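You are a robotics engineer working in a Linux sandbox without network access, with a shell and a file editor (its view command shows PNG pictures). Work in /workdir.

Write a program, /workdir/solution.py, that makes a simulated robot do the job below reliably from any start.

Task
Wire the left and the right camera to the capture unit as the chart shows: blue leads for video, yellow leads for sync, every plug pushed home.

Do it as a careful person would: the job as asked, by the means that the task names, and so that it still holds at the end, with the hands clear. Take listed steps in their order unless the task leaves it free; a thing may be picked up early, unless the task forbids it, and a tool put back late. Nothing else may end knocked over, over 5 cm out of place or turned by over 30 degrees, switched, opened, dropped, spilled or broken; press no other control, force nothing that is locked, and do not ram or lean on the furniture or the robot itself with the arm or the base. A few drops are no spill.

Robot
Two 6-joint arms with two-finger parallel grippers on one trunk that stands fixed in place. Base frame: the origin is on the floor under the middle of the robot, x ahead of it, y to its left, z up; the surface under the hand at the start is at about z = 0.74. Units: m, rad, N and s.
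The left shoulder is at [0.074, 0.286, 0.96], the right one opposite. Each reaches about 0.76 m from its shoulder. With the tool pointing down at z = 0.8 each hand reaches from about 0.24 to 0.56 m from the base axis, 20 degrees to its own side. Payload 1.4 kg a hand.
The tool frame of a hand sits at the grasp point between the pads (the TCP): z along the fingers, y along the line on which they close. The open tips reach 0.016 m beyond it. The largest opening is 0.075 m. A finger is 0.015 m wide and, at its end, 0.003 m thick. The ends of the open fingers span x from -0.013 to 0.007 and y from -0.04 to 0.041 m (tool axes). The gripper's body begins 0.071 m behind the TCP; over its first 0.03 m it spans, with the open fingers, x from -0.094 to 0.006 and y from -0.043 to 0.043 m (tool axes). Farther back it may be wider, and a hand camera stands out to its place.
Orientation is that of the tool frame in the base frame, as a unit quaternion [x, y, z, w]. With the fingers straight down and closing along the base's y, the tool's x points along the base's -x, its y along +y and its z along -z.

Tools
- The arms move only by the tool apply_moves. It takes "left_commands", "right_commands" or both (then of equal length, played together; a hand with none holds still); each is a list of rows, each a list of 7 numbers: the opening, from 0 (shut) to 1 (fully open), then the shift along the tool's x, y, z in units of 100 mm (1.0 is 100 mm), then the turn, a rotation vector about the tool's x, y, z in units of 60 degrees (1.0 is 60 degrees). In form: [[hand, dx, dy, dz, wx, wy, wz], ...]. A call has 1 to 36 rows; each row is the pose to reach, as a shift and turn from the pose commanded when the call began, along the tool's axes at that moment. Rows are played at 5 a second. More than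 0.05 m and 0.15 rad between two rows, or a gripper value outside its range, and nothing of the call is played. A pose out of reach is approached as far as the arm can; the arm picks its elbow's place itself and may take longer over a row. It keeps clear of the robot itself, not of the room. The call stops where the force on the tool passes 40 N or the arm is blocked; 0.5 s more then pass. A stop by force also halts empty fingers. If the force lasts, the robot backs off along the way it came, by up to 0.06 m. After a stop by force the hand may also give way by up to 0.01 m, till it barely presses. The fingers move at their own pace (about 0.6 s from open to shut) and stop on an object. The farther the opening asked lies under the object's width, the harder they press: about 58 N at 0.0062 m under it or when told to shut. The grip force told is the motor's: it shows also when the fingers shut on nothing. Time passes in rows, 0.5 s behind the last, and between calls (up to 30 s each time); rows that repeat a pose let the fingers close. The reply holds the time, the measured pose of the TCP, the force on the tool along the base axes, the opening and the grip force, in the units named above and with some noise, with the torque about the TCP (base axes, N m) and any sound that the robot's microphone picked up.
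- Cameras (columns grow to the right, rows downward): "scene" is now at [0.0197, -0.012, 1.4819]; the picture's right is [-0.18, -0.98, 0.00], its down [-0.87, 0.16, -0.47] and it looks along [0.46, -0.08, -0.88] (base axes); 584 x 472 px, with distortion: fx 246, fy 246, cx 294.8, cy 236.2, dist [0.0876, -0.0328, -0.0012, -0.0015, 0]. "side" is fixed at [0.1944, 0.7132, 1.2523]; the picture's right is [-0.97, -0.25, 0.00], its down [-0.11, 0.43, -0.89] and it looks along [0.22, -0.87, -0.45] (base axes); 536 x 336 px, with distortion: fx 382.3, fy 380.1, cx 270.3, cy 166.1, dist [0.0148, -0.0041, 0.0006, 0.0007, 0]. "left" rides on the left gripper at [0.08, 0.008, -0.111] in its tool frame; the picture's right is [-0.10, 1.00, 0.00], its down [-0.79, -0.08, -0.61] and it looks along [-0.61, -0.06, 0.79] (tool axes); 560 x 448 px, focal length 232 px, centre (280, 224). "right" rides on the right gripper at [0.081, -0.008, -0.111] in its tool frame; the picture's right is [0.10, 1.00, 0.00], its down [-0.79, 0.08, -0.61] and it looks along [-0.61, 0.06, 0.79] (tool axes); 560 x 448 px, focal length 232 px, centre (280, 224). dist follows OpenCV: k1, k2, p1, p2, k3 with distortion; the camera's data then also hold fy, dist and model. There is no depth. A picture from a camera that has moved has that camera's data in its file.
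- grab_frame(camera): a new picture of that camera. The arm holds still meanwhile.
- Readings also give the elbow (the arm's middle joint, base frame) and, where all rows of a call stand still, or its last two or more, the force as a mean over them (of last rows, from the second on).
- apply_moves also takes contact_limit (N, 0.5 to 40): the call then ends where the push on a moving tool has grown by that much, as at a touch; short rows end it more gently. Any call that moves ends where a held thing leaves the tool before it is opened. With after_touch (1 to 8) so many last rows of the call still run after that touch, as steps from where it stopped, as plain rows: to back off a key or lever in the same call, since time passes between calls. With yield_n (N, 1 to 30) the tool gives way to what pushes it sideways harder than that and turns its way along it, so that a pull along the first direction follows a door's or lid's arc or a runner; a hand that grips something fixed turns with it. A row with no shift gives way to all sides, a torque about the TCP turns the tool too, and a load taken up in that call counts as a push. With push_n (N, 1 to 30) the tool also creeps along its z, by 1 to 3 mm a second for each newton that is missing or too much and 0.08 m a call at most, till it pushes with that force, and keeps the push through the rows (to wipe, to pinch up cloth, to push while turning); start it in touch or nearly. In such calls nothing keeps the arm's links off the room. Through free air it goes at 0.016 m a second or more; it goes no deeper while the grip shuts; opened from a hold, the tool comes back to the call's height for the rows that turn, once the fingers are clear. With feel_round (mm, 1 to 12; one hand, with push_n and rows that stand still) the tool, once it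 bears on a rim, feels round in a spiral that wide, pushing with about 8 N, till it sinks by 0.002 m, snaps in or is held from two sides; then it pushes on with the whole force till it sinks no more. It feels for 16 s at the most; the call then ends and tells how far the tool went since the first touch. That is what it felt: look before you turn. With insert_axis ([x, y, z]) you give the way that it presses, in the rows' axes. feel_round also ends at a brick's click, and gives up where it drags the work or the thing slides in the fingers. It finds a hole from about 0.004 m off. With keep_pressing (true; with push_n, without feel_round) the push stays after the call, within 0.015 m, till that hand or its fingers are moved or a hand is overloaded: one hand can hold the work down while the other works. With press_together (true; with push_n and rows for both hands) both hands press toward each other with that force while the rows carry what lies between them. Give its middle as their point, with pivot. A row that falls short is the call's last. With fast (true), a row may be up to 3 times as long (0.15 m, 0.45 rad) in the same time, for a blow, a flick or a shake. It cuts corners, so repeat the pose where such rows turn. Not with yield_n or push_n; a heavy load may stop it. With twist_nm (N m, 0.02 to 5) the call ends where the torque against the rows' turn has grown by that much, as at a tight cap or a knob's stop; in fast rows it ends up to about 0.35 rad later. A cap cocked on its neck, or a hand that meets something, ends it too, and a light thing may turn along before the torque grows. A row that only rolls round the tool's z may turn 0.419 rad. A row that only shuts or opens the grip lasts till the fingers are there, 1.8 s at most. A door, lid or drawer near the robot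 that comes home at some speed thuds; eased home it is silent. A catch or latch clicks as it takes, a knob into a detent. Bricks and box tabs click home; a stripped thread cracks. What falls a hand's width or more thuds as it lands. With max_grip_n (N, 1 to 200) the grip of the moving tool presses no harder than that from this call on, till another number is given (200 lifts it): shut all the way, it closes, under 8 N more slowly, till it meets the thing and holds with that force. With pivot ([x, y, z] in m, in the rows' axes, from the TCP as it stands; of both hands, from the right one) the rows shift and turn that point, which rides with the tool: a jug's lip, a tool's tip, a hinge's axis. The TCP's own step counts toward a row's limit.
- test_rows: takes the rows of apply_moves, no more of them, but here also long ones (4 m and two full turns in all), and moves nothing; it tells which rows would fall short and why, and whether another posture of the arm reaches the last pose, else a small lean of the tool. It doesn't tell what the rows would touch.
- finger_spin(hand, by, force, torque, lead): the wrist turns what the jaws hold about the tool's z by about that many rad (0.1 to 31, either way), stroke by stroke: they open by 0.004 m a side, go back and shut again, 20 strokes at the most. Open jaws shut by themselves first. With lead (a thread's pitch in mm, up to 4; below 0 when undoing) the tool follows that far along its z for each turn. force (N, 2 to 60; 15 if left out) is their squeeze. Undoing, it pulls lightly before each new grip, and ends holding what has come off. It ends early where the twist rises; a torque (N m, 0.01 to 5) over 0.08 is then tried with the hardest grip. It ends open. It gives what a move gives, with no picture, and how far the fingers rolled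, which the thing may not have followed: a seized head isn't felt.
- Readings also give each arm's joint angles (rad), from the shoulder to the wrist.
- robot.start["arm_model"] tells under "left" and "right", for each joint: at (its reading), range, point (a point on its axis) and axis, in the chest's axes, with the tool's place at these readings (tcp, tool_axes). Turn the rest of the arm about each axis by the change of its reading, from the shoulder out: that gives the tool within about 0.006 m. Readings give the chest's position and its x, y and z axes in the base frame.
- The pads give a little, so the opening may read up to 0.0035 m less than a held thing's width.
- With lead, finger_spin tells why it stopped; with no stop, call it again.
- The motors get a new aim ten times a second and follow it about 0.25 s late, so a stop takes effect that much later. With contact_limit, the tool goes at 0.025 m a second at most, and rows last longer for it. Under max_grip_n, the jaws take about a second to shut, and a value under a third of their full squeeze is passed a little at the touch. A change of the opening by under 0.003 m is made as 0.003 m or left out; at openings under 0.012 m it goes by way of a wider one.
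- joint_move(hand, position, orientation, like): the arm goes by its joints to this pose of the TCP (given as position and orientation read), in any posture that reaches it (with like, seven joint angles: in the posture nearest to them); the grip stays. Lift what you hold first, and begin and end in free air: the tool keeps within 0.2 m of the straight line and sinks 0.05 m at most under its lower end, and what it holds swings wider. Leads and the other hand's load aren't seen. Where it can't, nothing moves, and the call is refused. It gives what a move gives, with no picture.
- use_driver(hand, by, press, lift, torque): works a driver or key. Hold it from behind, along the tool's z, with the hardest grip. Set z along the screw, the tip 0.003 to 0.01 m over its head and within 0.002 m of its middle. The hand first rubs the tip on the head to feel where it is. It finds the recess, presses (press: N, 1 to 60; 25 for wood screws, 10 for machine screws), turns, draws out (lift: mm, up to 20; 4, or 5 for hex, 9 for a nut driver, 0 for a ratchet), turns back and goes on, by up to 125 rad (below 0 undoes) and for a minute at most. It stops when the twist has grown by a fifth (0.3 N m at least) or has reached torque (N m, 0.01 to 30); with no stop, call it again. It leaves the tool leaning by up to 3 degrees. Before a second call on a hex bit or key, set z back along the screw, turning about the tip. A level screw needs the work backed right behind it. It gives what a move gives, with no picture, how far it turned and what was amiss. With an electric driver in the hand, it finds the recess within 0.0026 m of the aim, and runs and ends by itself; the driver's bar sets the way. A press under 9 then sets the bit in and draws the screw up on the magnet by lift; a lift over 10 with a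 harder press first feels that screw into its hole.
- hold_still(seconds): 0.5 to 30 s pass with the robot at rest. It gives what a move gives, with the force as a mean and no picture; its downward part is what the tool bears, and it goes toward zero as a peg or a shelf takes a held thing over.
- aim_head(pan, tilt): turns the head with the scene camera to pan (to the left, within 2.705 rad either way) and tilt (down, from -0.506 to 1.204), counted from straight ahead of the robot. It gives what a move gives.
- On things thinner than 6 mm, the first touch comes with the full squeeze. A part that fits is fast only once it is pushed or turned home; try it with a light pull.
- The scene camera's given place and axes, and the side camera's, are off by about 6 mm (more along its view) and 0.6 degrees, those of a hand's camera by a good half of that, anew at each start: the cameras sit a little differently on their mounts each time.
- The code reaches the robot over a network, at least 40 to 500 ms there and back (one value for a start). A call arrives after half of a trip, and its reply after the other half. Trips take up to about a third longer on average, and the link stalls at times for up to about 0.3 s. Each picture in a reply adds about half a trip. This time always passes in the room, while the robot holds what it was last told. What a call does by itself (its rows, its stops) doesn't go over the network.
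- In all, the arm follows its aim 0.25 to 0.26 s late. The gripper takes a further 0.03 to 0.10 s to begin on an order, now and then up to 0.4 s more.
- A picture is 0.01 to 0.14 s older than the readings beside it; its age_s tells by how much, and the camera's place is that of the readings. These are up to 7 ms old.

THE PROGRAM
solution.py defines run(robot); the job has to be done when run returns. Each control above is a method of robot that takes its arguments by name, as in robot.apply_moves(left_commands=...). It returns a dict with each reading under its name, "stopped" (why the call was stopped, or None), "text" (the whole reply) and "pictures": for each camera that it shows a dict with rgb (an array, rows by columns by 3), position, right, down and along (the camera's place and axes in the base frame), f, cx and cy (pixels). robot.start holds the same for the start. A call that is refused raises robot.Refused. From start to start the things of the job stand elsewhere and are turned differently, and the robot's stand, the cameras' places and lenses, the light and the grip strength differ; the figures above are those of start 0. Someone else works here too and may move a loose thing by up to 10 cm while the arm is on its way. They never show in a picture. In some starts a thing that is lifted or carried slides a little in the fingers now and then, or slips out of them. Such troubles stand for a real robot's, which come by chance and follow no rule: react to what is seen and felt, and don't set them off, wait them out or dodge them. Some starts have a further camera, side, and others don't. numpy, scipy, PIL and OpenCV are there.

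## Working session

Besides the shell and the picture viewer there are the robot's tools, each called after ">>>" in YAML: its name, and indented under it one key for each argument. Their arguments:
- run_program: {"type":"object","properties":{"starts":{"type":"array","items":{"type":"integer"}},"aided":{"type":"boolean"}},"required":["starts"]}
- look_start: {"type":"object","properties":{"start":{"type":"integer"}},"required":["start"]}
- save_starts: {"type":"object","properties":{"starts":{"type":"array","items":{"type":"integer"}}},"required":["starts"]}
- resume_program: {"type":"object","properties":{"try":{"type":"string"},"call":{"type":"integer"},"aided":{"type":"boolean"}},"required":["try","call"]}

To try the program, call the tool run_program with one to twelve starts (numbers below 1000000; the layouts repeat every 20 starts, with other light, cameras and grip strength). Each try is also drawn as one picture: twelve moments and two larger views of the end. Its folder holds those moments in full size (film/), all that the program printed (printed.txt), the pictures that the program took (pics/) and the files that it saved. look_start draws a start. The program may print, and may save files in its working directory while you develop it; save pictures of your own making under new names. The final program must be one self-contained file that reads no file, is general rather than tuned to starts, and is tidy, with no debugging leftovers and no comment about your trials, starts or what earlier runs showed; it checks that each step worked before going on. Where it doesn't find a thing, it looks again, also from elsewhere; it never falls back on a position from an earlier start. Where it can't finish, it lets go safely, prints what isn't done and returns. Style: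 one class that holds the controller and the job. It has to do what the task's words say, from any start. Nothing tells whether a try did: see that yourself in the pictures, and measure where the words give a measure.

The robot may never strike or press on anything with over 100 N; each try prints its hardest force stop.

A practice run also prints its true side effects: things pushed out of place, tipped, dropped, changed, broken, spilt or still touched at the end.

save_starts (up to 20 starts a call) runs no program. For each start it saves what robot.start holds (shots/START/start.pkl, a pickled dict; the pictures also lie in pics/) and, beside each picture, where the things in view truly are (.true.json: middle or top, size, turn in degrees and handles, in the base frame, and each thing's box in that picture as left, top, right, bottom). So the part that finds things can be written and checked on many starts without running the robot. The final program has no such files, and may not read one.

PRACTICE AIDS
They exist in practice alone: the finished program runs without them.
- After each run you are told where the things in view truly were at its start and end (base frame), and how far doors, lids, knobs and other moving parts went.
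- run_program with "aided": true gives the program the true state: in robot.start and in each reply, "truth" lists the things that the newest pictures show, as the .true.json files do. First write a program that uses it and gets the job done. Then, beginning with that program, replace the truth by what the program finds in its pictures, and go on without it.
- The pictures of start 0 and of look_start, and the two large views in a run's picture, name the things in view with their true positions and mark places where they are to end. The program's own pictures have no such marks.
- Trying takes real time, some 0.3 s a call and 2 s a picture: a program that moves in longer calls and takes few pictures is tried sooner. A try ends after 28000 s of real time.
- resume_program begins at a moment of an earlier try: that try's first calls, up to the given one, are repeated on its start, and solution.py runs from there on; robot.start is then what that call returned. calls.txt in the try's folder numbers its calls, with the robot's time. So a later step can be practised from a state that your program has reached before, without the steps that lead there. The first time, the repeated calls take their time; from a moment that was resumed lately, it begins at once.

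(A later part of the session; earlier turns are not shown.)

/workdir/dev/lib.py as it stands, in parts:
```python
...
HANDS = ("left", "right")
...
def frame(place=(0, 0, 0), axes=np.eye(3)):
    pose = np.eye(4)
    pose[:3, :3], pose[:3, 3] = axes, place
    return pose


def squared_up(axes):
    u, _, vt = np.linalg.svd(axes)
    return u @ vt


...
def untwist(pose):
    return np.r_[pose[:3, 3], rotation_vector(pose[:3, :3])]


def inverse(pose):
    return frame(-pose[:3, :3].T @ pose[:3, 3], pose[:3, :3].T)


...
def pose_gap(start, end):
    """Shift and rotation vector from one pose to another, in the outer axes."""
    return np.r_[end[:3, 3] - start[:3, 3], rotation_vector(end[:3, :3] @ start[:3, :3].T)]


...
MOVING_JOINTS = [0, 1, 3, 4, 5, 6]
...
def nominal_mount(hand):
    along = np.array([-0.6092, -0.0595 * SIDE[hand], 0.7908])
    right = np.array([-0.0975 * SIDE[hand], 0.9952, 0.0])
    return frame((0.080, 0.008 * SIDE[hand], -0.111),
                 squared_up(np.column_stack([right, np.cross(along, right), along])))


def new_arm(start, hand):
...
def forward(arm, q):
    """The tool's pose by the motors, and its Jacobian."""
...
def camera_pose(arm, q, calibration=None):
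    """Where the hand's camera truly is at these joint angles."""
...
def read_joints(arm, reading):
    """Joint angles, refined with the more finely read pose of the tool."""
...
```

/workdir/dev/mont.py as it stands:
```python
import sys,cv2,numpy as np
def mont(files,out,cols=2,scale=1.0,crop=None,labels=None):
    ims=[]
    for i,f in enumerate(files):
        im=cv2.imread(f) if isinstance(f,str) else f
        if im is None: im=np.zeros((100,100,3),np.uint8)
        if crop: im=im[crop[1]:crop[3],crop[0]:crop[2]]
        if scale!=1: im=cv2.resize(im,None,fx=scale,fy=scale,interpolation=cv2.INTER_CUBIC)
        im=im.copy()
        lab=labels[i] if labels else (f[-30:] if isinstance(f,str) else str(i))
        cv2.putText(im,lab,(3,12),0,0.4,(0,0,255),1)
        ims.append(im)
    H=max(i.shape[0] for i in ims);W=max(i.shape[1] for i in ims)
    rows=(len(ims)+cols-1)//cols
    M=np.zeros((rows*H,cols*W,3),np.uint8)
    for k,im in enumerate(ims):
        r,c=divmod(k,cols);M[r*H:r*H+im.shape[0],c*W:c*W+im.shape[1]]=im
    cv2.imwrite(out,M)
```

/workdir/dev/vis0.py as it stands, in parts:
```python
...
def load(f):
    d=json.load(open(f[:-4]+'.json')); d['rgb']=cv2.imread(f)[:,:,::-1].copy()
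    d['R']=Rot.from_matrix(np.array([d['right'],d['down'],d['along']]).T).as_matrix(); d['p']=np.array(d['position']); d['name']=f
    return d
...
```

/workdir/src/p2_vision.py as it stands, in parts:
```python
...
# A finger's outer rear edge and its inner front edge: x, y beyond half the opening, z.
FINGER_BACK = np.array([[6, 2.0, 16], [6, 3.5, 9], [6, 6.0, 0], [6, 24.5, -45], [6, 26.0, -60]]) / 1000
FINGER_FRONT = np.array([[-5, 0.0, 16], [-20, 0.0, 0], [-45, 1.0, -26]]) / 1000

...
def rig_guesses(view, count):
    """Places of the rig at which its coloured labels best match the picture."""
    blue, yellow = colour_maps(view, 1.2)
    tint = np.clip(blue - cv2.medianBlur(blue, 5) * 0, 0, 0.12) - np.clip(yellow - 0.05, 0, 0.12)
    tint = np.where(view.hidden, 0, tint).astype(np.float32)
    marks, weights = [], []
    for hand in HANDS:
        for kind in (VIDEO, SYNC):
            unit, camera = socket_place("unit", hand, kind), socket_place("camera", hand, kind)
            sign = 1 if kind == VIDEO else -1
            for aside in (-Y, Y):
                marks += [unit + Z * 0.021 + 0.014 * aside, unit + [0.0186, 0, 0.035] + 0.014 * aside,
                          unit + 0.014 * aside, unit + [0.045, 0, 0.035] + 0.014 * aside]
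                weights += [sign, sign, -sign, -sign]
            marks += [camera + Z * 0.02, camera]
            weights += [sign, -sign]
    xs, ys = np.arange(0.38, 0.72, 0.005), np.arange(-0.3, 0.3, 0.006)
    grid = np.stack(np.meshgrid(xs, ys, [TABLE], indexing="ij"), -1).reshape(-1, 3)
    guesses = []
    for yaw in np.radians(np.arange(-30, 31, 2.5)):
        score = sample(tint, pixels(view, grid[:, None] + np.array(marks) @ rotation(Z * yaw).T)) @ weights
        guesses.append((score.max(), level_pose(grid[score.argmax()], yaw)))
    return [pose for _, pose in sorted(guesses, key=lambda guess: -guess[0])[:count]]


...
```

```bash
cd /workdir; python - <<'E'
import re
s=open('src/p2_vision.py').read()
s=s.replace("FINGER_BACK = np.array([[6, 2.0, 16], [6, 3.5, 9], [6, 6.0, 0], [6, 24.5, -45], [6, 26.0, -60]]) / 1000","FINGER_BACK = np.array([[6, 2.77, 16.44], [6, 4.14, 9], [6, 7.62, -10.48], [6, 23.57, -48.75], [6, 23.73, -60]]) / 1000")
s=s.replace("FINGER_FRONT = np.array([[-5, 0.0, 16], [-20, 0.0, 0], [-45, 1.0, -26]]) / 1000","FINGER_FRONT = np.array([[-5, 0.03, 16], [-20, 0.27, 0], [-45, 2.32, -26]]) / 1000")
s=s.replace("blue - cv2.medianBlur(blue, 5) * 0","blue")
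open('src/p2_vision.py','w').write(s)
E
cat src/p1_geometry.py src/p2_vision.py > dev/lib.py; ls start0/pics shots/0 shots/0/pics; cat shots/0/pics/*scene.true.json | head -80; cat runs/004_start0/printed.txt | cut -c1-400 | head -60
```

```text
shots/0:
pics
start.pkl

shots/0/pics:
000_left.json
000_left.png
000_left.true.json
000_right.json
000_right.png
000_right.true.json
000_scene.json
000_scene.png
000_scene.true.json
000_side.json
000_side.png
000_side.true.json

start0/pics:
000_left.json
000_left.png
000_right.json
000_right.png
000_scene.json
000_scene.png
000_side.json
000_side.png
{"time_s": 0.0, "things": [{"name": "video lead", "centre": [0.243, -0.04, 0.743], "corners": [[0.224, -0.264, 0.747], [0.261, 0.184, 0.747], [0.261, 0.184, 0.747], [0.224, -0.264, 0.747]], "top_z": 0.747, "box": [217, 274, 363, 290]}, {"name": "video plug", "centre": [0.263, 0.208, 0.747], "size": [0.016, 0.014, 0.051], "yaw": -5.0, "tilt": 90, "foot_top_z": [0.74, 0.754], "box": [199, 286, 217, 293]}, {"name": "video plug", "centre": [0.222, -0.288, 0.747], "size": [0.016, 0.014, 0.051], "yaw": 175.0, "tilt": 90, "foot_top_z": [0.74, 0.754], "box": [362, 270, 379, 278]}, {"name": "sync lead", "centre": [0.395, -0.036, 0.743], "corners": [[0.421, -0.271, 0.747], [0.421, -0.271, 0.747], [0.369, 0.199, 0.747], [0.369, 0.199, 0.747]], "top_z": 0.747, "box": [211, 220, 347, 258]}, {"name": "sync plug", "centre": [0.367, 0.223, 0.747], "size": [0.014, 0.014, 0.052], "yaw": 4.0, "tilt": 90, "foot_top_z": [0.74, 0.754], "box": [194, 255, 211, 262]}, {"name": "sync plug", "centre": [0.423, -0.295, 0.747], "size": [0.014, 0.014, 0.052], "yaw": -175.0, "tilt": 90, "foot_top_z": [0.74, 0.754], "box": [347, 216, 361, 222]}, {"name": "video lead", "centre": [0.325, -0.03, 0.743], "corners": [[0.317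, -0.255, 0.747], [0.332, 0.195, 0.747], [0.332, 0.195, 0.747], [0.317, -0.255, 0.747]], "top_z": 0.747, "box": [213, 247, 351, 268]}, {"name": "video plug", "centre": [0.333, 0.219, 0.747], "size": [0.016, 0.014, 0.051], "yaw": -2.0, "tilt": 90, "foot_top_z": [0.74, 0.754], "box": [196, 265, 213, 272]}, {"name": "video plug", "centre": [0.316, -0.278, 0.747], "size": [0.016, 0.014, 0.051], "yaw": 178.0, "tilt": 90, "foot_top_z": [0.74, 0.754], "box": [351, 244, 367, 250]}, {"name": "sync lead", "centre": [0.401, -0.11, 0.746], "corners": [[0.401, -0.347, 0.747], [0.401, -0.347, 0.747], [0.41, 0.127, 0.747], [0.41, 0.127, 0.747]], "top_z": 0.749, "box": [233, 222, 370, 243]}, {"name": "sync plug", "centre": [0.411, 0.151, 0.747], "size": [0.014, 0.014, 0.052], "yaw": 177.0, "tilt": 90, "foot_top_z": [0.739, 0.755]}, {"name": "sync plug", "centre": [0.401, -0.371, 0.747], "size": [0.014, 0.014, 0.052], "yaw": 1.0, "tilt": 91, "foot_top_z": [0.739, 0.756], "box": [370, 219, 385, 223]}]}joint_move 1.6s t 1.5 stopped None []
joint_move 1.4s t 2.7 stopped None []
apply_moves 1.4s t 4.1 stopped None []
  cmd [ 0.44  -0.11   0.785] p [ 0.4355 -0.1081  0.7933] rot [-0.   1.3  0.9] F [0.3, 0.9, 2.3] [-0.05, 0.12, 0.08] dq [ -4.  21.  13. -52.  17.   7.]
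grab_frame 1.3s t None stopped None ['right']
apply_moves 1.5s t 5.9 stopped None []
  cmd [ 0.46  -0.11   0.785] p [ 0.4562 -0.1069  0.7899] rot [ 0.8 -0.3 -0. ] F [-4.6, -1.4, 2.1] [0.04, -0.01, -0.01] dq [ -6.  24. -19.   5.   6. -11.]
apply_moves 2.4s t 7.4 stopped None []
  cmd [ 0.47  -0.11   0.785] p [ 0.4562 -0.1077  0.7899] rot [0. 1. 0.] F [-9.6, -2.0, 4.5] [-0.05, -0.37, -0.14] dq [-16.  36. -32. -24.   1. -19.]
apply_moves 1.5s t 9.0 stopped None []
  cmd [ 0.48  -0.11   0.785] p [ 0.4551 -0.1093  0.79  ] rot [-1.   3.1  0.3] F [-12.5, -2.2, 6.3] [-0.05, -0.62, -0.17] dq [-25.  45. -38. -71.  -2. -23.]
apply_moves 1.6s t 10.5 stopped None []
  cmd [ 0.49  -0.11   0.785] p [ 0.4537 -0.1104  0.7901] rot [-2.   5.4  0.3] F [-15.5, -2.2, 8.6] [-0.07, -0.83, -0.25] dq [ -32.   53.  -38. -119.    2.  -31.]
apply_moves 1.9s t 12.0 stopped None []
  cmd [ 0.5   -0.11   0.785] p [ 0.4527 -0.1114  0.7906] rot [-2.4  7.6  0.5] F [-18.8, -2.6, 10.2] [-0.11, -1.02, -0.3] dq [ -39.   62.  -43. -163.    9.  -34.]
apply_moves 2.4s t 13.6 stopped None []
  cmd [ 0.515 -0.11   0.785] p [ 0.4507 -0.1125  0.7913] rot [-3.2 11.3  0.8] F [-22.3, -2.6, 14.0] [-0.15, -1.26, -0.33] dq [ -44.   68.  -44. -236.   24.  -42.]
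apply_moves 1.4s t 15.1 stopped None []
  cmd [ 0.53  -0.11   0.785] p [ 0.4488 -0.1133  0.7924] rot [-3.7 14.8  1. ] F [-24.8, -2.4, 15.0] [-0.16, -1.44, -0.4] dq [ -51.   79.  -54. -295.   38.  -50.]
apply_moves 1.6s t 16.8 stopped None []
  cmd [ 0.5   -0.11   0.785] p [ 0.4504 -0.1111  0.7923] rot [-2.3 11.   1.4] F [-10.7, 1.2, 16.4] [-0.22, -1.08, -0.23] dq [ -28.   37.   17. -246.   45.  -20.]
apply_moves 1.8s t 18.5 stopped None []
  cmd [ 0.47  -0.11   0.785] p [ 0.4532 -0.1095  0.7887] rot [-1.1  4.1  1.3] F [-4.5, 2.1, 8.8] [-0.22, -0.52, -0.11] dq [ -10.   15.   17. -104.   20.    2.]
apply_moves 2.1s t 20.1 stopped None []
  cmd [ 0.44  -0.11   0.785] p [ 0.4332 -0.116   0.7715] rot [-1.   3.   0.7] F [3.6, 0.4, -1.3] [0.0, 0.09, 0.05] dq [ 10. -34.  10. -26.  19.  16.]
apply_moves 0.8s t 21.2 stopped None []
  cmd [ 0.46  -0.11   0.785] p [ 0.4543 -0.1078  0.7858] rot [0.5 0.3 0.4] F [-3.7, -1.8, 0.9] [0.02, -0.21, -0.04] dq [ -8.  15. -19.   3.   8.  -4.]
apply_moves 3.5s t 24.9 stopped None []
  cmd [ 0.46  -0.11   0.785] p [ 0.4517 -0.1111  0.7871] rot [-2.3  6.1  0.3] F [-16.8, -2.9, 8.9] [-0.1, -0.9, -0.27] dq [  -1.  -36.  110. -186.   17.   -1.]
['time: 24.9', "right joints allow a turn about the tool's z of: [1.571, -2.443]"]
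hold_still 1.9s t 26.6 stopped None []
  cmd [ 0.46  -0.11   0.785] p [ 0.4517 -0.1111  0.7871] rot [-2.3  6.2  0.3] F [-16.7, -2.0, 9.4] [-0.13, -0.93, -0.26] dq [  -1.  -36.  110. -187.   17.   -1.]
apply_moves 1.1s t 27.7 stopped None []
  cmd [ 0.44  -0.11   0.785] p [ 0.4527 -0.1095  0.7873] rot [-1.4  4.5  0.3] F [-4.9, 2.0, 8.5] [-0.23, -0.63, -0.16] dq [  22.  -69.  160. -165.   28.   20.]
apply_moves 1.3s t 29.1 stopped stopped in row 2 (right hand): the force on the tool changed by as much as was asked; the commanded pose now lies on the row's line, as far along as the tool got []
  cmd [ 0.44  -0.11   0.785] p [ 0.4513 -0.1086  0.7879] rot [-1.3  4.6  0.5] F [-1.2, -0.2, 2.5] [-0.07, -0.22, -0.01] dq [  20.  -68.  162. -170.   29.   20.]
['time: 29.1', "right joints allow a turn about the tool's z of: [1.571, -2.618]", "stopped in row 2 (right hand): the force on the tool changed by as much as was asked; the commanded pose now lies on the row's line, as far along as the tool got"]
hold_still 1.3s t 30.8 stopped None []
  cmd [ 0.44  -0.11   0.785] p [ 0.4512 -0.1085  0.7879] rot [-1.3  4.6  0.5] F [-0.4, -0.5, 1.4] [-0.01, -0.11, -0.04] dq [  20.  -68.  162. -170.   29.   20.]
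apply_moves 1.8s t 32.0 stopped None []
  cmd [ 0.44  -0.11   0.785] p [ 0.4163 -0.114   0.7786] rot [-2.4  7.3  1. ] F [4.0, 1.1, -1.3] [-0.04, 0.07, 0.04] dq [  -8.  -20.   41. -153.   28.   -1.]
['time: 32.0', "right joints allow a turn about the tool's z of: [1.571, -2.618]"]
joint_move 1.1s t 32.9 stopped None []
apply_moves 1.3s t 34.1 stopped None []
  cmd [ 0.465 -0.11   0.785] p [ 0.4565 -0.1066  0.79  ] rot [ 0.8  0.1 -0. ] F [-8.0, -2.2, 3.3] [-0.03, -0.25, -0.1] dq [-11.  31. -31.   3.   7. -16.]
apply_moves 16.6s t 51.6 stopped None []
  cmd [ 0.465 -0.11   0.785] p [ 0.4515 -0.1127  0.7926] rot [-6.8  8.2  1.4] F [-13.4, -6.4, 5.0] [0.33, -0.55, 0.12] dq [ -24.  -56.  176. -299.  -35.   14.]
['time: 51.6', "right joints allow a turn about the tool's z of: [1.571, -2.443]", 'the right tool went since the first touch: [-0.0055, -0.0067, 0.0041]']
hold_still 1.8s t 53.3 stopped None []
  cmd [ 0.465 -0.11   0.785] p [ 0.4516 -0.113   0.7927] rot [-7.1  8.2  1.3] F [-13.6, -6.3, 5.4] [0.36, -0.53, 0.11] dq [ -24.  -56.  178. -300.  -39.   15.]
apply_moves 0.7s t 54.4 stopped None []
  cmd [ 0.465 -0.11   0.785] p [ 0.4505 -0.1039  0.7874] rot [-5.6  3.7  1.1] F [1.9, 1.7, 2.1] [0.09, -0.16, 0.13] dq [ -50.  -26.   84. -163.  -63.   -7.]
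['time: 54.4', "right joints allow a turn about the tool's z of: [1.571, -2.618]"]
```

View /workdir/start0/pics/000_scene.png

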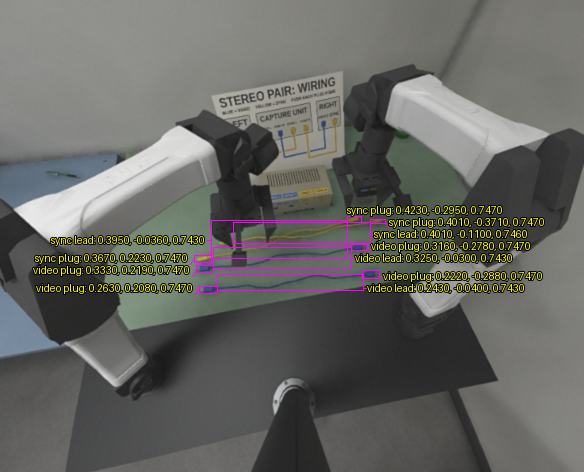

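View /workdir/start0/pics/000_right.png

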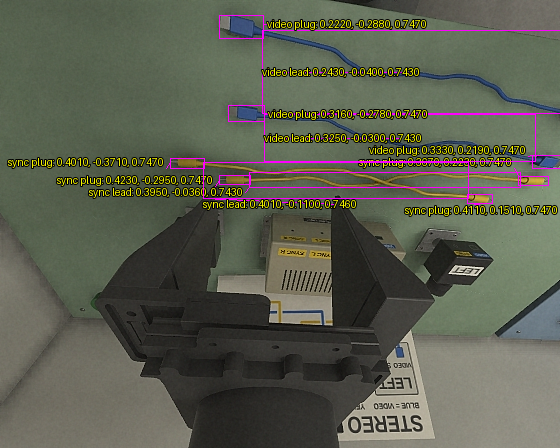

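```bash
cd /workdir; ls runs/002_start0/pics runs/003_start0/pics runs/004_start0/pics | grep png | tr '\n' ' '; python - <<'E'
import sys; sys.path.insert(0,'dev')
from mont import mont
import glob
f=sorted(glob.glob('runs/002_start0/pics/*.png'))
print(len(f))
f=[x for x in f if 'left' in x or 'right' in x]
mont(f[2:8],'view/a.png',cols=3)
E
```

```text
000_left.png 000_right.png 000_scene.png 000_side.png 003_right.png 006_right.png 008_left.png 010_right.png 014_right.png 018_left.png 000_left.png 000_right.png 000_scene.png 000_side.png 077_left.png 078_right.png 080_left.png 081_right.png 084_left.png 085_right.png 087_left.png 088_right.png 091_left.png 092_right.png 094_left.png 095_right.png 098_left.png 099_right.png 102_left.png 103_right.png 105_left.png 106_right.png 109_left.png 110_right.png 112_left.png 113_right.png 116_left.png 117_right.png 119_left.png 120_right.png 123_left.png 124_right.png 126_left.png 127_right.png 130_left.png 131_right.png 133_left.png 134_right.png 137_left.png 138_right.png 140_left.png 141_right.png 143_left.png 144_right.png 147_left.png 148_right.png 150_left.png 151_right.png 154_left.png 155_right.png 157_left.png 158_right.png 160_left.png 161_right.png 164_left.png 165_right.png 000_left.png 000_right.png 000_scene.png 000_side.png 004_right.png 10
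```

View /workdir/view/a.png

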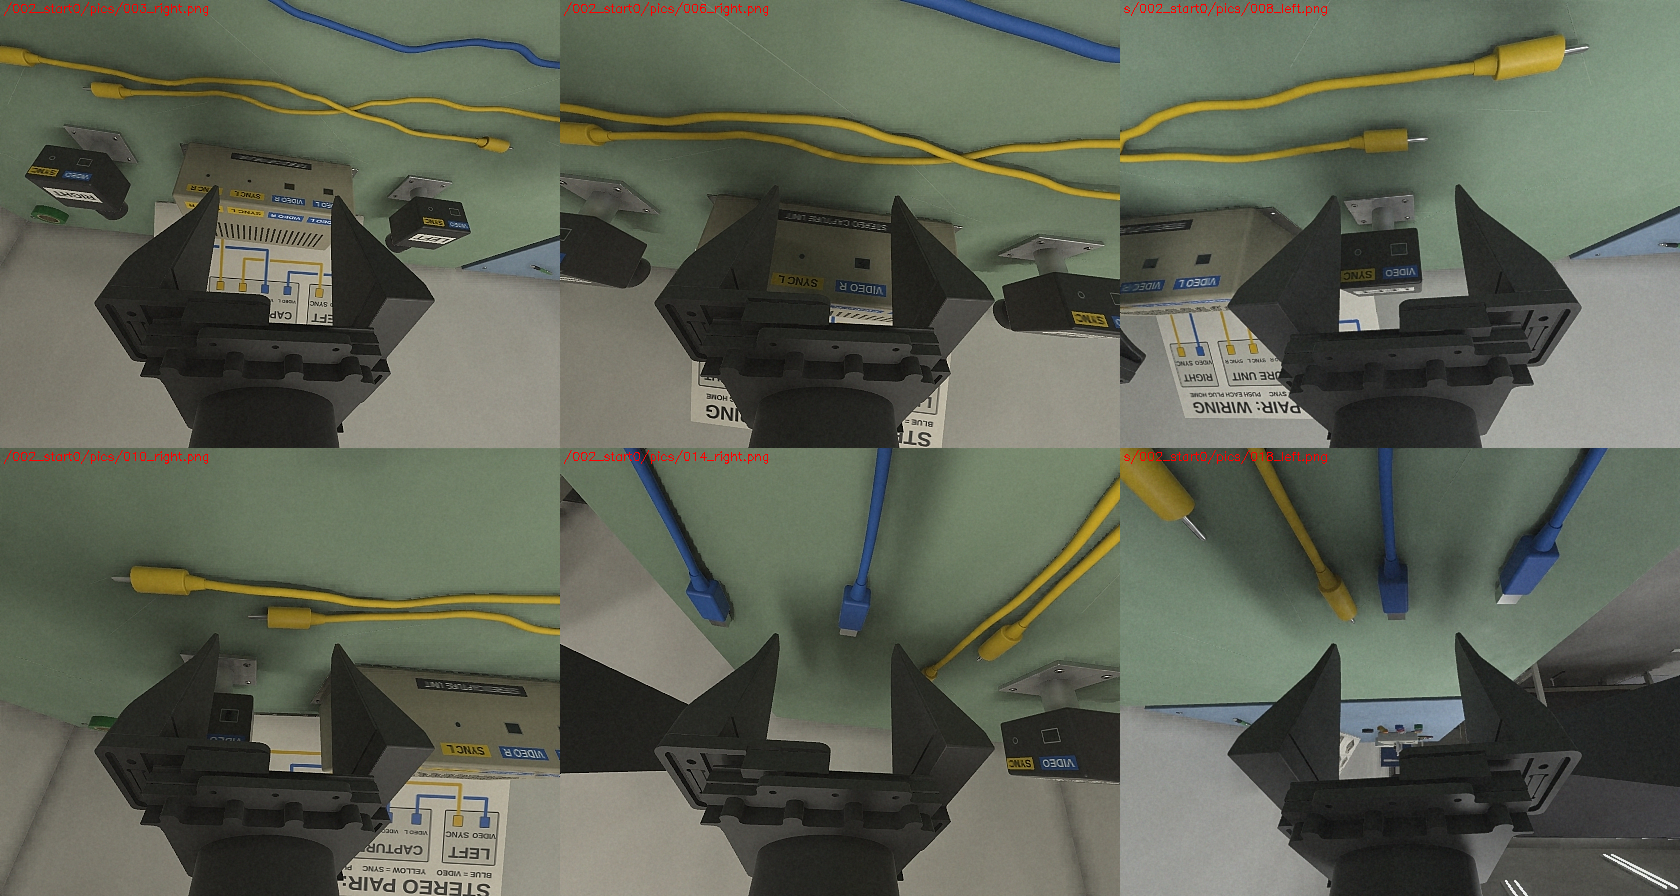

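```bash
cd /workdir; python - <<'E'
import sys,pickle,time; sys.path.insert(0,'dev')
from lib import *
np.set_printoptions(precision=3,suppress=True,linewidth=200)
st=pickle.load(open('shots/0/start.pkl','rb'))
for h in HANDS:
    a=new_arm(st,h); print(h,a.zero,'\n',a.limits.T,'\n',a.points,'\n',a.axes,'\n',a.tool)
for s in range(20):
    st=pickle.load(open(f'shots/{s}/start.pkl','rb'))
    print(s,st['left_position'],st['right_position'],st['chest position'],st['chest axes'][0],new_arm(st,'left').points[0],new_arm(st,'right').points[0])
a=new_arm(st,'left');t=time.time()
for i in range(100): camera_pose(a,a.zero)
print((time.time()-t)*10,'ms')
E
```

```text
left [0.794 0.341 1.363 1.417 1.588 0.777] 
 [[-2.583 -1.536  0.035 -1.536  0.035 -2.059]
 [ 3.019  2.059  3.054  1.536  3.107  2.059]] 
 [[0.06  0.3   0.919]
 [0.074 0.286 0.96 ]
 [0.136 0.223 1.209]
 [0.311 0.044 1.236]
 [0.34  0.015 1.163]
 [0.314 0.043 1.127]] 
 [[ 0.     0.    -1.   ]
 [ 0.713  0.701  0.   ]
 [ 0.713  0.701  0.   ]
 [ 0.713  0.701  0.   ]
 [ 0.701 -0.713  0.021]
 [-0.027  0.003  1.   ]] 
 [[-1.     0.017  0.027  0.273]
 [ 0.017  1.    -0.003  0.043]
 [-0.027 -0.003 -1.     0.994]
 [ 0.     0.     0.     1.   ]]
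right [0.214 0.138 1.623 1.363 1.567 0.207] 
 [[-2.583 -1.536  0.035 -1.536  0.035 -2.059]
 [ 3.019  2.059  3.054  1.536  3.107  2.059]] 
 [[ 0.06  -0.3    0.919]
 [ 0.08  -0.296  0.96 ]
 [ 0.115 -0.288  1.222]
 [ 0.361 -0.235  1.234]
 [ 0.401 -0.226  1.161]
 [ 0.363 -0.234  1.125]] 
 [[ 0.     0.     1.   ]
 [-0.212  0.977  0.   ]
 [-0.212  0.977  0.   ]
 [-0.212  0.977  0.   ]
 [-0.977 -0.212 -0.017]
 [ 0.016  0.008 -1.   ]] 
 [[-1.    -0.007  0.016  0.321]
 [-0.006  1.     0.008 -0.233]
 [-0.016  0.008 -1.     0.993]
 [ 0.     0.     0.     1.   ]]
0 [0.2734, 0.0429, 0.9944] [0.3212, -0.2335, 0.9934] [-0.0, 0.0001, 0.96] [1.0, -0.0004, 0.0] [0.06  0.3   0.919] [ 0.06  -0.3    0.919]
1 [0.2941, 0.1555, 0.9936] [0.2634, -0.0825, 0.9927] [0.0, 0.0, 0.9599] [1.0, 0.0, 0.0] [0.06  0.3   0.919] [ 0.06  -0.3    0.919]
2 [0.3256, 0.2276, 0.9924] [0.2671, -0.0618, 0.9927] [-0.0001, 0.0001, 0.9602] [1.0, 0.0, 0.0] [0.06  0.3   0.919] [ 0.06  -0.3    0.919]
3 [0.2691, 0.0577, 0.9945] [0.2808, -0.278, 0.9927] [0.0, 0.0001, 0.9601] [1.0, 0.0, 0.0] [0.06  0.3   0.919] [ 0.06  -0.3    0.919]
4 [0.3043, 0.1414, 0.9932] [0.2952, -0.1559, 1.0161] [0.0, -0.0001, 0.96] [1.0, -0.0004, 0.0] [0.06  0.3   0.919] [ 0.06  -0.3    0.919]
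5 [0.3018, 0.2531, 0.9925] [0.287, -0.4162, 0.9891] [0.0002, 0.0001, 0.9598] [1.0, -0.0004, 0.0] [0.06  0.3   0.919] [ 0.06  -0.3    0.919]
6 [0.2699, 0.043, 0.9954] [0.293, -0.1588, 0.9921] [-0.0001, -0.0001, 0.9599] [1.0, -0.0004, 0.0] [0.06  0.3   0.919] [ 0.06  -0.3    0.919]
7 [0.2925, 0.1578, 0.9926] [0.3109, -0.117, 0.9934] [0.0, 0.0, 0.9601] [1.0, -0.0004, 0.0] [0.06  0.3   0.919] [ 0.06  -0.3    0.919]
8 [0.2962, 0.1525, 0.9927] [0.3133, -0.111, 0.9935] [-0.0001, -0.0, 0.9603] [1.0, -0.0004, 0.0] [0.06  0.3   0.919] [ 0.06  -0.3    0.919]
9 [0.3134, 0.1163, 0.9941] [0.2415, -0.1227, 1.032] [0.0001, 0.0, 0.9599] [1.0, -0.0004, 0.0] [0.06  0.3   0.919] [ 0.06  -0.3    0.919]
10 [0.3329, 0.2165, 0.9926] [0.2683, -0.0249, 0.9937] [-0.0001, 0.0001, 0.96] [1.0, -0.0004, 0.0] [0.06  0.3   0.919] [ 0.06  -0.3    0.919]
11 [0.2727, 0.0419, 0.9944] [0.2886, -0.271, 1.0212] [0.0, -0.0002, 0.9601] [1.0, -0.0004, 0.0] [0.06  0.3   0.919] [ 0.06  -0.3    0.919]
12 [0.3053, 0.1302, 0.9947] [0.302, -0.1457, 0.9938] [0.0, 0.0, 0.9601] [1.0, -0.0004, 0.0] [0.06  0.3   0.919] [ 0.06  -0.3    0.919]
13 [0.2835, 0.1777, 0.9932] [0.3088, -0.1215, 0.9938] [0.0001, 0.0001, 0.9601] [1.0, -0.0004, 0.0] [0.06  0.3   0.919] [ 0.06  -0.3    0.919]
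14 [0.3067, 0.1324, 0.9943] [0.3032, -0.136, 0.9933] [-0.0, 0.0, 0.96] [1.0, -0.0004, 0.0] [0.06  0.3   0.919] [ 0.06  -0.3    0.919]
15 [0.268, 0.0633, 0.9949] [0.3192, -0.2323, 0.9933] [0.0001, 0.0, 0.96] [1.0, -0.0004, 0.0] [0.06  0.3   0.919] [ 0.06  -0.3    0.919]
16 [0.2593, 0.0862, 0.9932] [0.2832, -0.1754, 0.9926] [0.0, -0.0, 0.9599] [1.0, -0.0004, 0.0] [0.06  0.3   0.919] [ 0.06  -0.3    0.919]
17 [0.2741, 0.0247, 0.9957] [0.3149, -0.2434, 0.9925] [-0.0, -0.0, 0.96] [1.0, -0.0004, 0.0] [0.06  0.3   0.919] [ 0.06  -0.3    0.919]
18 [0.2627, 0.0834, 0.9936] [0.2955, -0.1502, 0.9935] [0.0, -0.0001, 0.9598] [1.0, -0.0004, 0.0] [0.06  0.3   0.919] [ 0.06  -0.3    0.919]
19 [0.3092, 0.2483, 0.9932] [0.2681, -0.0282, 0.994] [-0.0, -0.0001, 0.9599] [1.0, -0.0004, 0.0] [0.06  0.3   0.919] [ 0.06  -0.3    0.919]
0.2544546127319336 ms
```

```bash
cd /workdir; python - <<'E'
import sys,pickle,time; sys.path.insert(0,'dev')
from lib import *
np.set_printoptions(precision=5,suppress=True,linewidth=200)
for s in (0,1,2,3):
  st=pickle.load(open(f'shots/{s}/start.pkl','rb'))
  for h in HANDS:
    p=st['pictures'][h]; a=new_arm(st,h)
    if s==0: print({k:v for k,v in p.items() if k!='rgb'}, st['arm_model'][h]['tcp'],st['arm_model'][h]['tool_axes'],st['arm_model'][h]['at'])
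    C=frame(p['position'],squared_up(np.column_stack([p['right'],p['down'],p['along']])))
    print(s,h,untwist(inverse(nominal_mount(h))@inverse(a.tool)@C)*1000,p['f'])
L=pickle.load(open('runs/003_start0/log.pkl','rb'))
st=pickle.load(open(f'shots/0/start.pkl','rb'))
last=None
for e in L[70:130]:
    r=e[2]
    if 'left_position' in r: last=r
    elif last:
        h=e[1]['camera'];p=r['pictures'][h];a=new_arm(st,h)
        C=frame(p['position'],squared_up(np.column_stack([p['right'],p['down'],p['along']])))
        q=read_joints(a,last); T=forward(a,q)[0]
        print(h,(pose_gap(T@nominal_mount(h),C)*1000).round(2), ((q-np.array(last[h+'_joint angles'])[MOVING_JOINTS])*1000).round(1),p.get('age_s'))
print(r['text'] if 'text' in r else r.keys())
E
```

```text
{'position': array([0.1906, 0.0523, 1.1033]), 'right': array([0.1136, 0.9935, 0.0014]), 'down': array([ 0.7696, -0.0889,  0.6324]), 'along': array([ 0.6284, -0.0707, -0.7747]), 'f': 231.8, 'cx': 280.0, 'cy': 224.0, 'age_s': 0.047} [0.2731, 0.043, 0.0345] [[-0.9995, 0.0168, -0.0266], [0.0169, 0.9999, -0.0028], [0.0266, -0.0032, -0.9996]] [0.7943, 0.34051, 0.0, 1.3631, 1.41721, 1.58755, 0.7772]
0 left [-0.46675  0.2508   0.21543  0.8822   1.57321  0.48118] 231.8
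{'position': array([ 0.2382, -0.2429,  1.1029]), 'right': array([-0.1046,  0.9945,  0.0077]), 'down': array([0.777 , 0.0768, 0.6248]), 'along': array([ 0.6209,  0.0713, -0.7807]), 'f': 231.8, 'cx': 280.0, 'cy': 224.0, 'age_s': 0.032} [0.3212, -0.2333, 0.0332] [[-0.9998, -0.0064, -0.0163], [-0.0066, 0.9999, 0.0077], [0.0162, 0.0078, -0.9998]] [0.2138, 0.13788, 0.0, 1.62298, 1.36328, 1.56661, 0.20717]
0 right [-0.18562 -0.95487 -0.8714   0.68879  1.69923  0.60468] 231.8
1 left [-1.24181 -0.1665  -0.3156   0.32193  0.19077  0.85279] 231.8
1 right [ 1.02403 -0.32639 -0.48527  0.1549   0.48817  0.87613] 231.8
2 left [ 0.64489 -1.05056 -0.53413 -0.22255 -0.57748  0.40568] 231.8
2 right [-0.42591  0.46989  0.6383  -0.25803 -0.20208  0.67996] 231.8
3 left [-0.10517 -1.00259 -0.74544 -0.12962  0.13856  1.03356] 231.8
3 right [0.31313 0.36732 0.2686  0.30485 0.00662 1.49201] 231.8
left [ 0.99 -0.85 -0.36  1.4  -2.79  4.56] [ 0.2 -0.3  0.   0.4 -0.8  0.1] 0.021
right [-0.85 -0.21 -0.21  1.72  0.22  5.36] [-0.6  0.  -0.5  0.  -0.1 -0.1] 0.04
left [ 0.21 -0.29 -0.15  1.32  1.94 -0.04] [ 0.5 -0.4 -0.4  0.1 -0.4  0. ] 0.036
right [-0.19 -0.48  0.12  0.18  4.43  5.47] [ 0.  -0.3 -0.6 -0.3 -0.4 -0.1] 0.052
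left [ 0.53 -0.27 -0.38  1.15  1.22 -1.22] [-0.8 -0.5 -0.2 -0.1  0.6  0.4] 0.032
right [-0.86  0.51 -0.23  0.86  0.35 -5.88] [-0.9  0.4  0.3  0.3  0.1  0.1] 0.038
left [ 0.33 -0.7  -0.51  1.67 -0.11  4.8 ] [-0.4 -0.1  0.3  0.3  0.3  0.3] 0.044
right [-0.91 -0.35 -0.01  4.84  0.29  6.29] [-0.2 -0.4  0.1  0.3 -0.3 -0.9] 0.05
left [ 0.02  0.01 -0.07  2.14  0.5  -1.55] [0.1 0.6 0.5 0.5 0.7 0.1] 0.048
right [-1.41 -0.36  0.18  2.19  2.94  6.24] [-1.1 -0.7  0.8  0.4  0.3 -0.2] 0.02
left [ 0.12 -0.5  -0.   -0.06  0.54 -0.01] [-0.5 -0.1  0.2 -0.4 -0.2  0.4] 0.038
right [-0.19 -0.74 -0.41 -0.49 -2.93  5.64] [ 0.2  0.4  0.2 -0.1 -0.2 -0. ] 0.033
left [ 0.21 -0.17 -0.24  3.04  1.82  3.96] [-0.1 -0.4  0.4  0.6  0.4  0.2] 0.031
right [-0.92  0.99 -0.04  2.89  1.5  -6.69] [-0.7 -0.1 -0.  -0.6  0.3  0.3] 0.037
left [ 0.86  0.05 -0.19  2.43 -0.34 -3.11] [ 0.7 -0.6 -0.1  0.5  0.2  0.8] 0.037
right [-0.84 -0.37 -0.62  3.64  5.29  9.15] [-0.   0.2  0.5 -0.1  0.4 -0.1] 0.02
left [ 0.19 -0.83 -0.23  2.85  0.78  5.12] [0.4 0.5 0.9 0.2 0.1 0.1] 0.02
right [-0.52  1.   -0.36  1.34 -0.77 -8.08] [ 0.6 -0.2 -0.2  0.1 -0.3 -1. ] 0.039
left [ 0.01 -0.52  0.02  3.    3.51  3.41] [0.7 0.1 0.6 0.3 0.5 0.7] 0.05
right [-0.95 -0.72 -0.13  1.4   3.67  8.15] [ 0.4  0.  -0.6 -0.6 -0.2 -0. ] 0.042
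left [ 0.27 -0.68 -0.16  1.48  0.44 -0.69] [0.7 0.9 0.8 0.2 0.4 0.7] 0.052
right [-0.58  0.95 -0.19  2.95 -0.87 -7.87] [ 0.5  0.5  0.6  0.3 -0.7 -0.5] 0.021
left [ 0.46 -0.56 -0.45  2.07 -1.67  1.03] [-0.4  0.4  0.5  0.4  0.4  0.3] 0.052
right [-0.56 -0.45 -0.3   1.75 -0.18  7.52] [ 0.1  0.1  0.3  0.2  0.1 -0.5] 0.034
left [ 0.81  0.17 -0.32  1.73 -1.01 -5.23] [-0.3  0.5  0.7  0.   0.3 -0.5] 0.021
right [-1.37  0.25 -0.12  2.18  2.45 -4.37] [ 0.6 -0.2  0.  -0.2  0.2 -0.3] 0.027
left [ 0.31 -1.37  0.39  3.57  3.04  8.47] [0.1 0.1 0.5 0.8 0.2 0.7] 0.042
right [-0.82 -0.99 -0.12  1.29  0.73  8.34] [ 0.3  0.2 -0.1 -0.1  0.   0. ] 0.037
left [ 0.33 -0.05 -0.33  1.69  0.21 -0.95] [ 0.3 -0.2  0.2 -0.1  0.2  0.5] 0.048
right [-0.99  0.18 -0.29  2.25 -0.51 -0.08] [-0.1  0.1 -0.4 -0.6 -0.5 -0.1] 0.04
left [ 0.   -0.75 -0.37  1.79  0.54  0.81] [ 0.3  0.5  0.6 -0.2  0.2  0.1] 0.044
right [-1.25 -0.23  0.12  1.48  2.47  2.38] [-0.6  0.5  0.7 -0.2 -0.  -1. ] 0.049
left [-0.3   0.21 -0.24  4.27  4.35  1.25] [ 0.9  0.  -0.1 -0.1  0.   0.4] 0.043
right [-1.1   0.13 -0.23  1.93 -0.94 -1.45] [-0.4  0.6 -0.1 -0.3  0.2  0.3] 0.029
left [ 1.71 -0.69 -0.32 -1.54 -3.12 -4.03] [ 0.6  0.6  0.2 -0.2  0.1 -0.2] 0.03
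right [-1.66 -0.4   0.08  0.41  4.6   2.31] [ 0.9  0.2 -0.1  0.2  0.3 -0.4] 0.023
left [ 0.3  -0.88 -0.01  3.14  2.91  6.81] [-0.3 -0.1 -0.3 -0.2  0.2  0.3] 0.034
right [-1.07  0.2  -0.28  1.71 -0.32 -0.26] [-0.5 -0.4  0.2  0.2 -0.2  0.4] 0.04
left [ 0.18 -0.42 -0.2   1.64  0.58 -0.69] [ 0.5 -0.7 -0.1  0.2 -0.5  0.6] 0.047
right [-0.08 -0.89 -0.02  1.17 -3.01 12.07] [ 0.2  0.4  0.  -0.1 -0.3 -0.7] 0.02
taken
```

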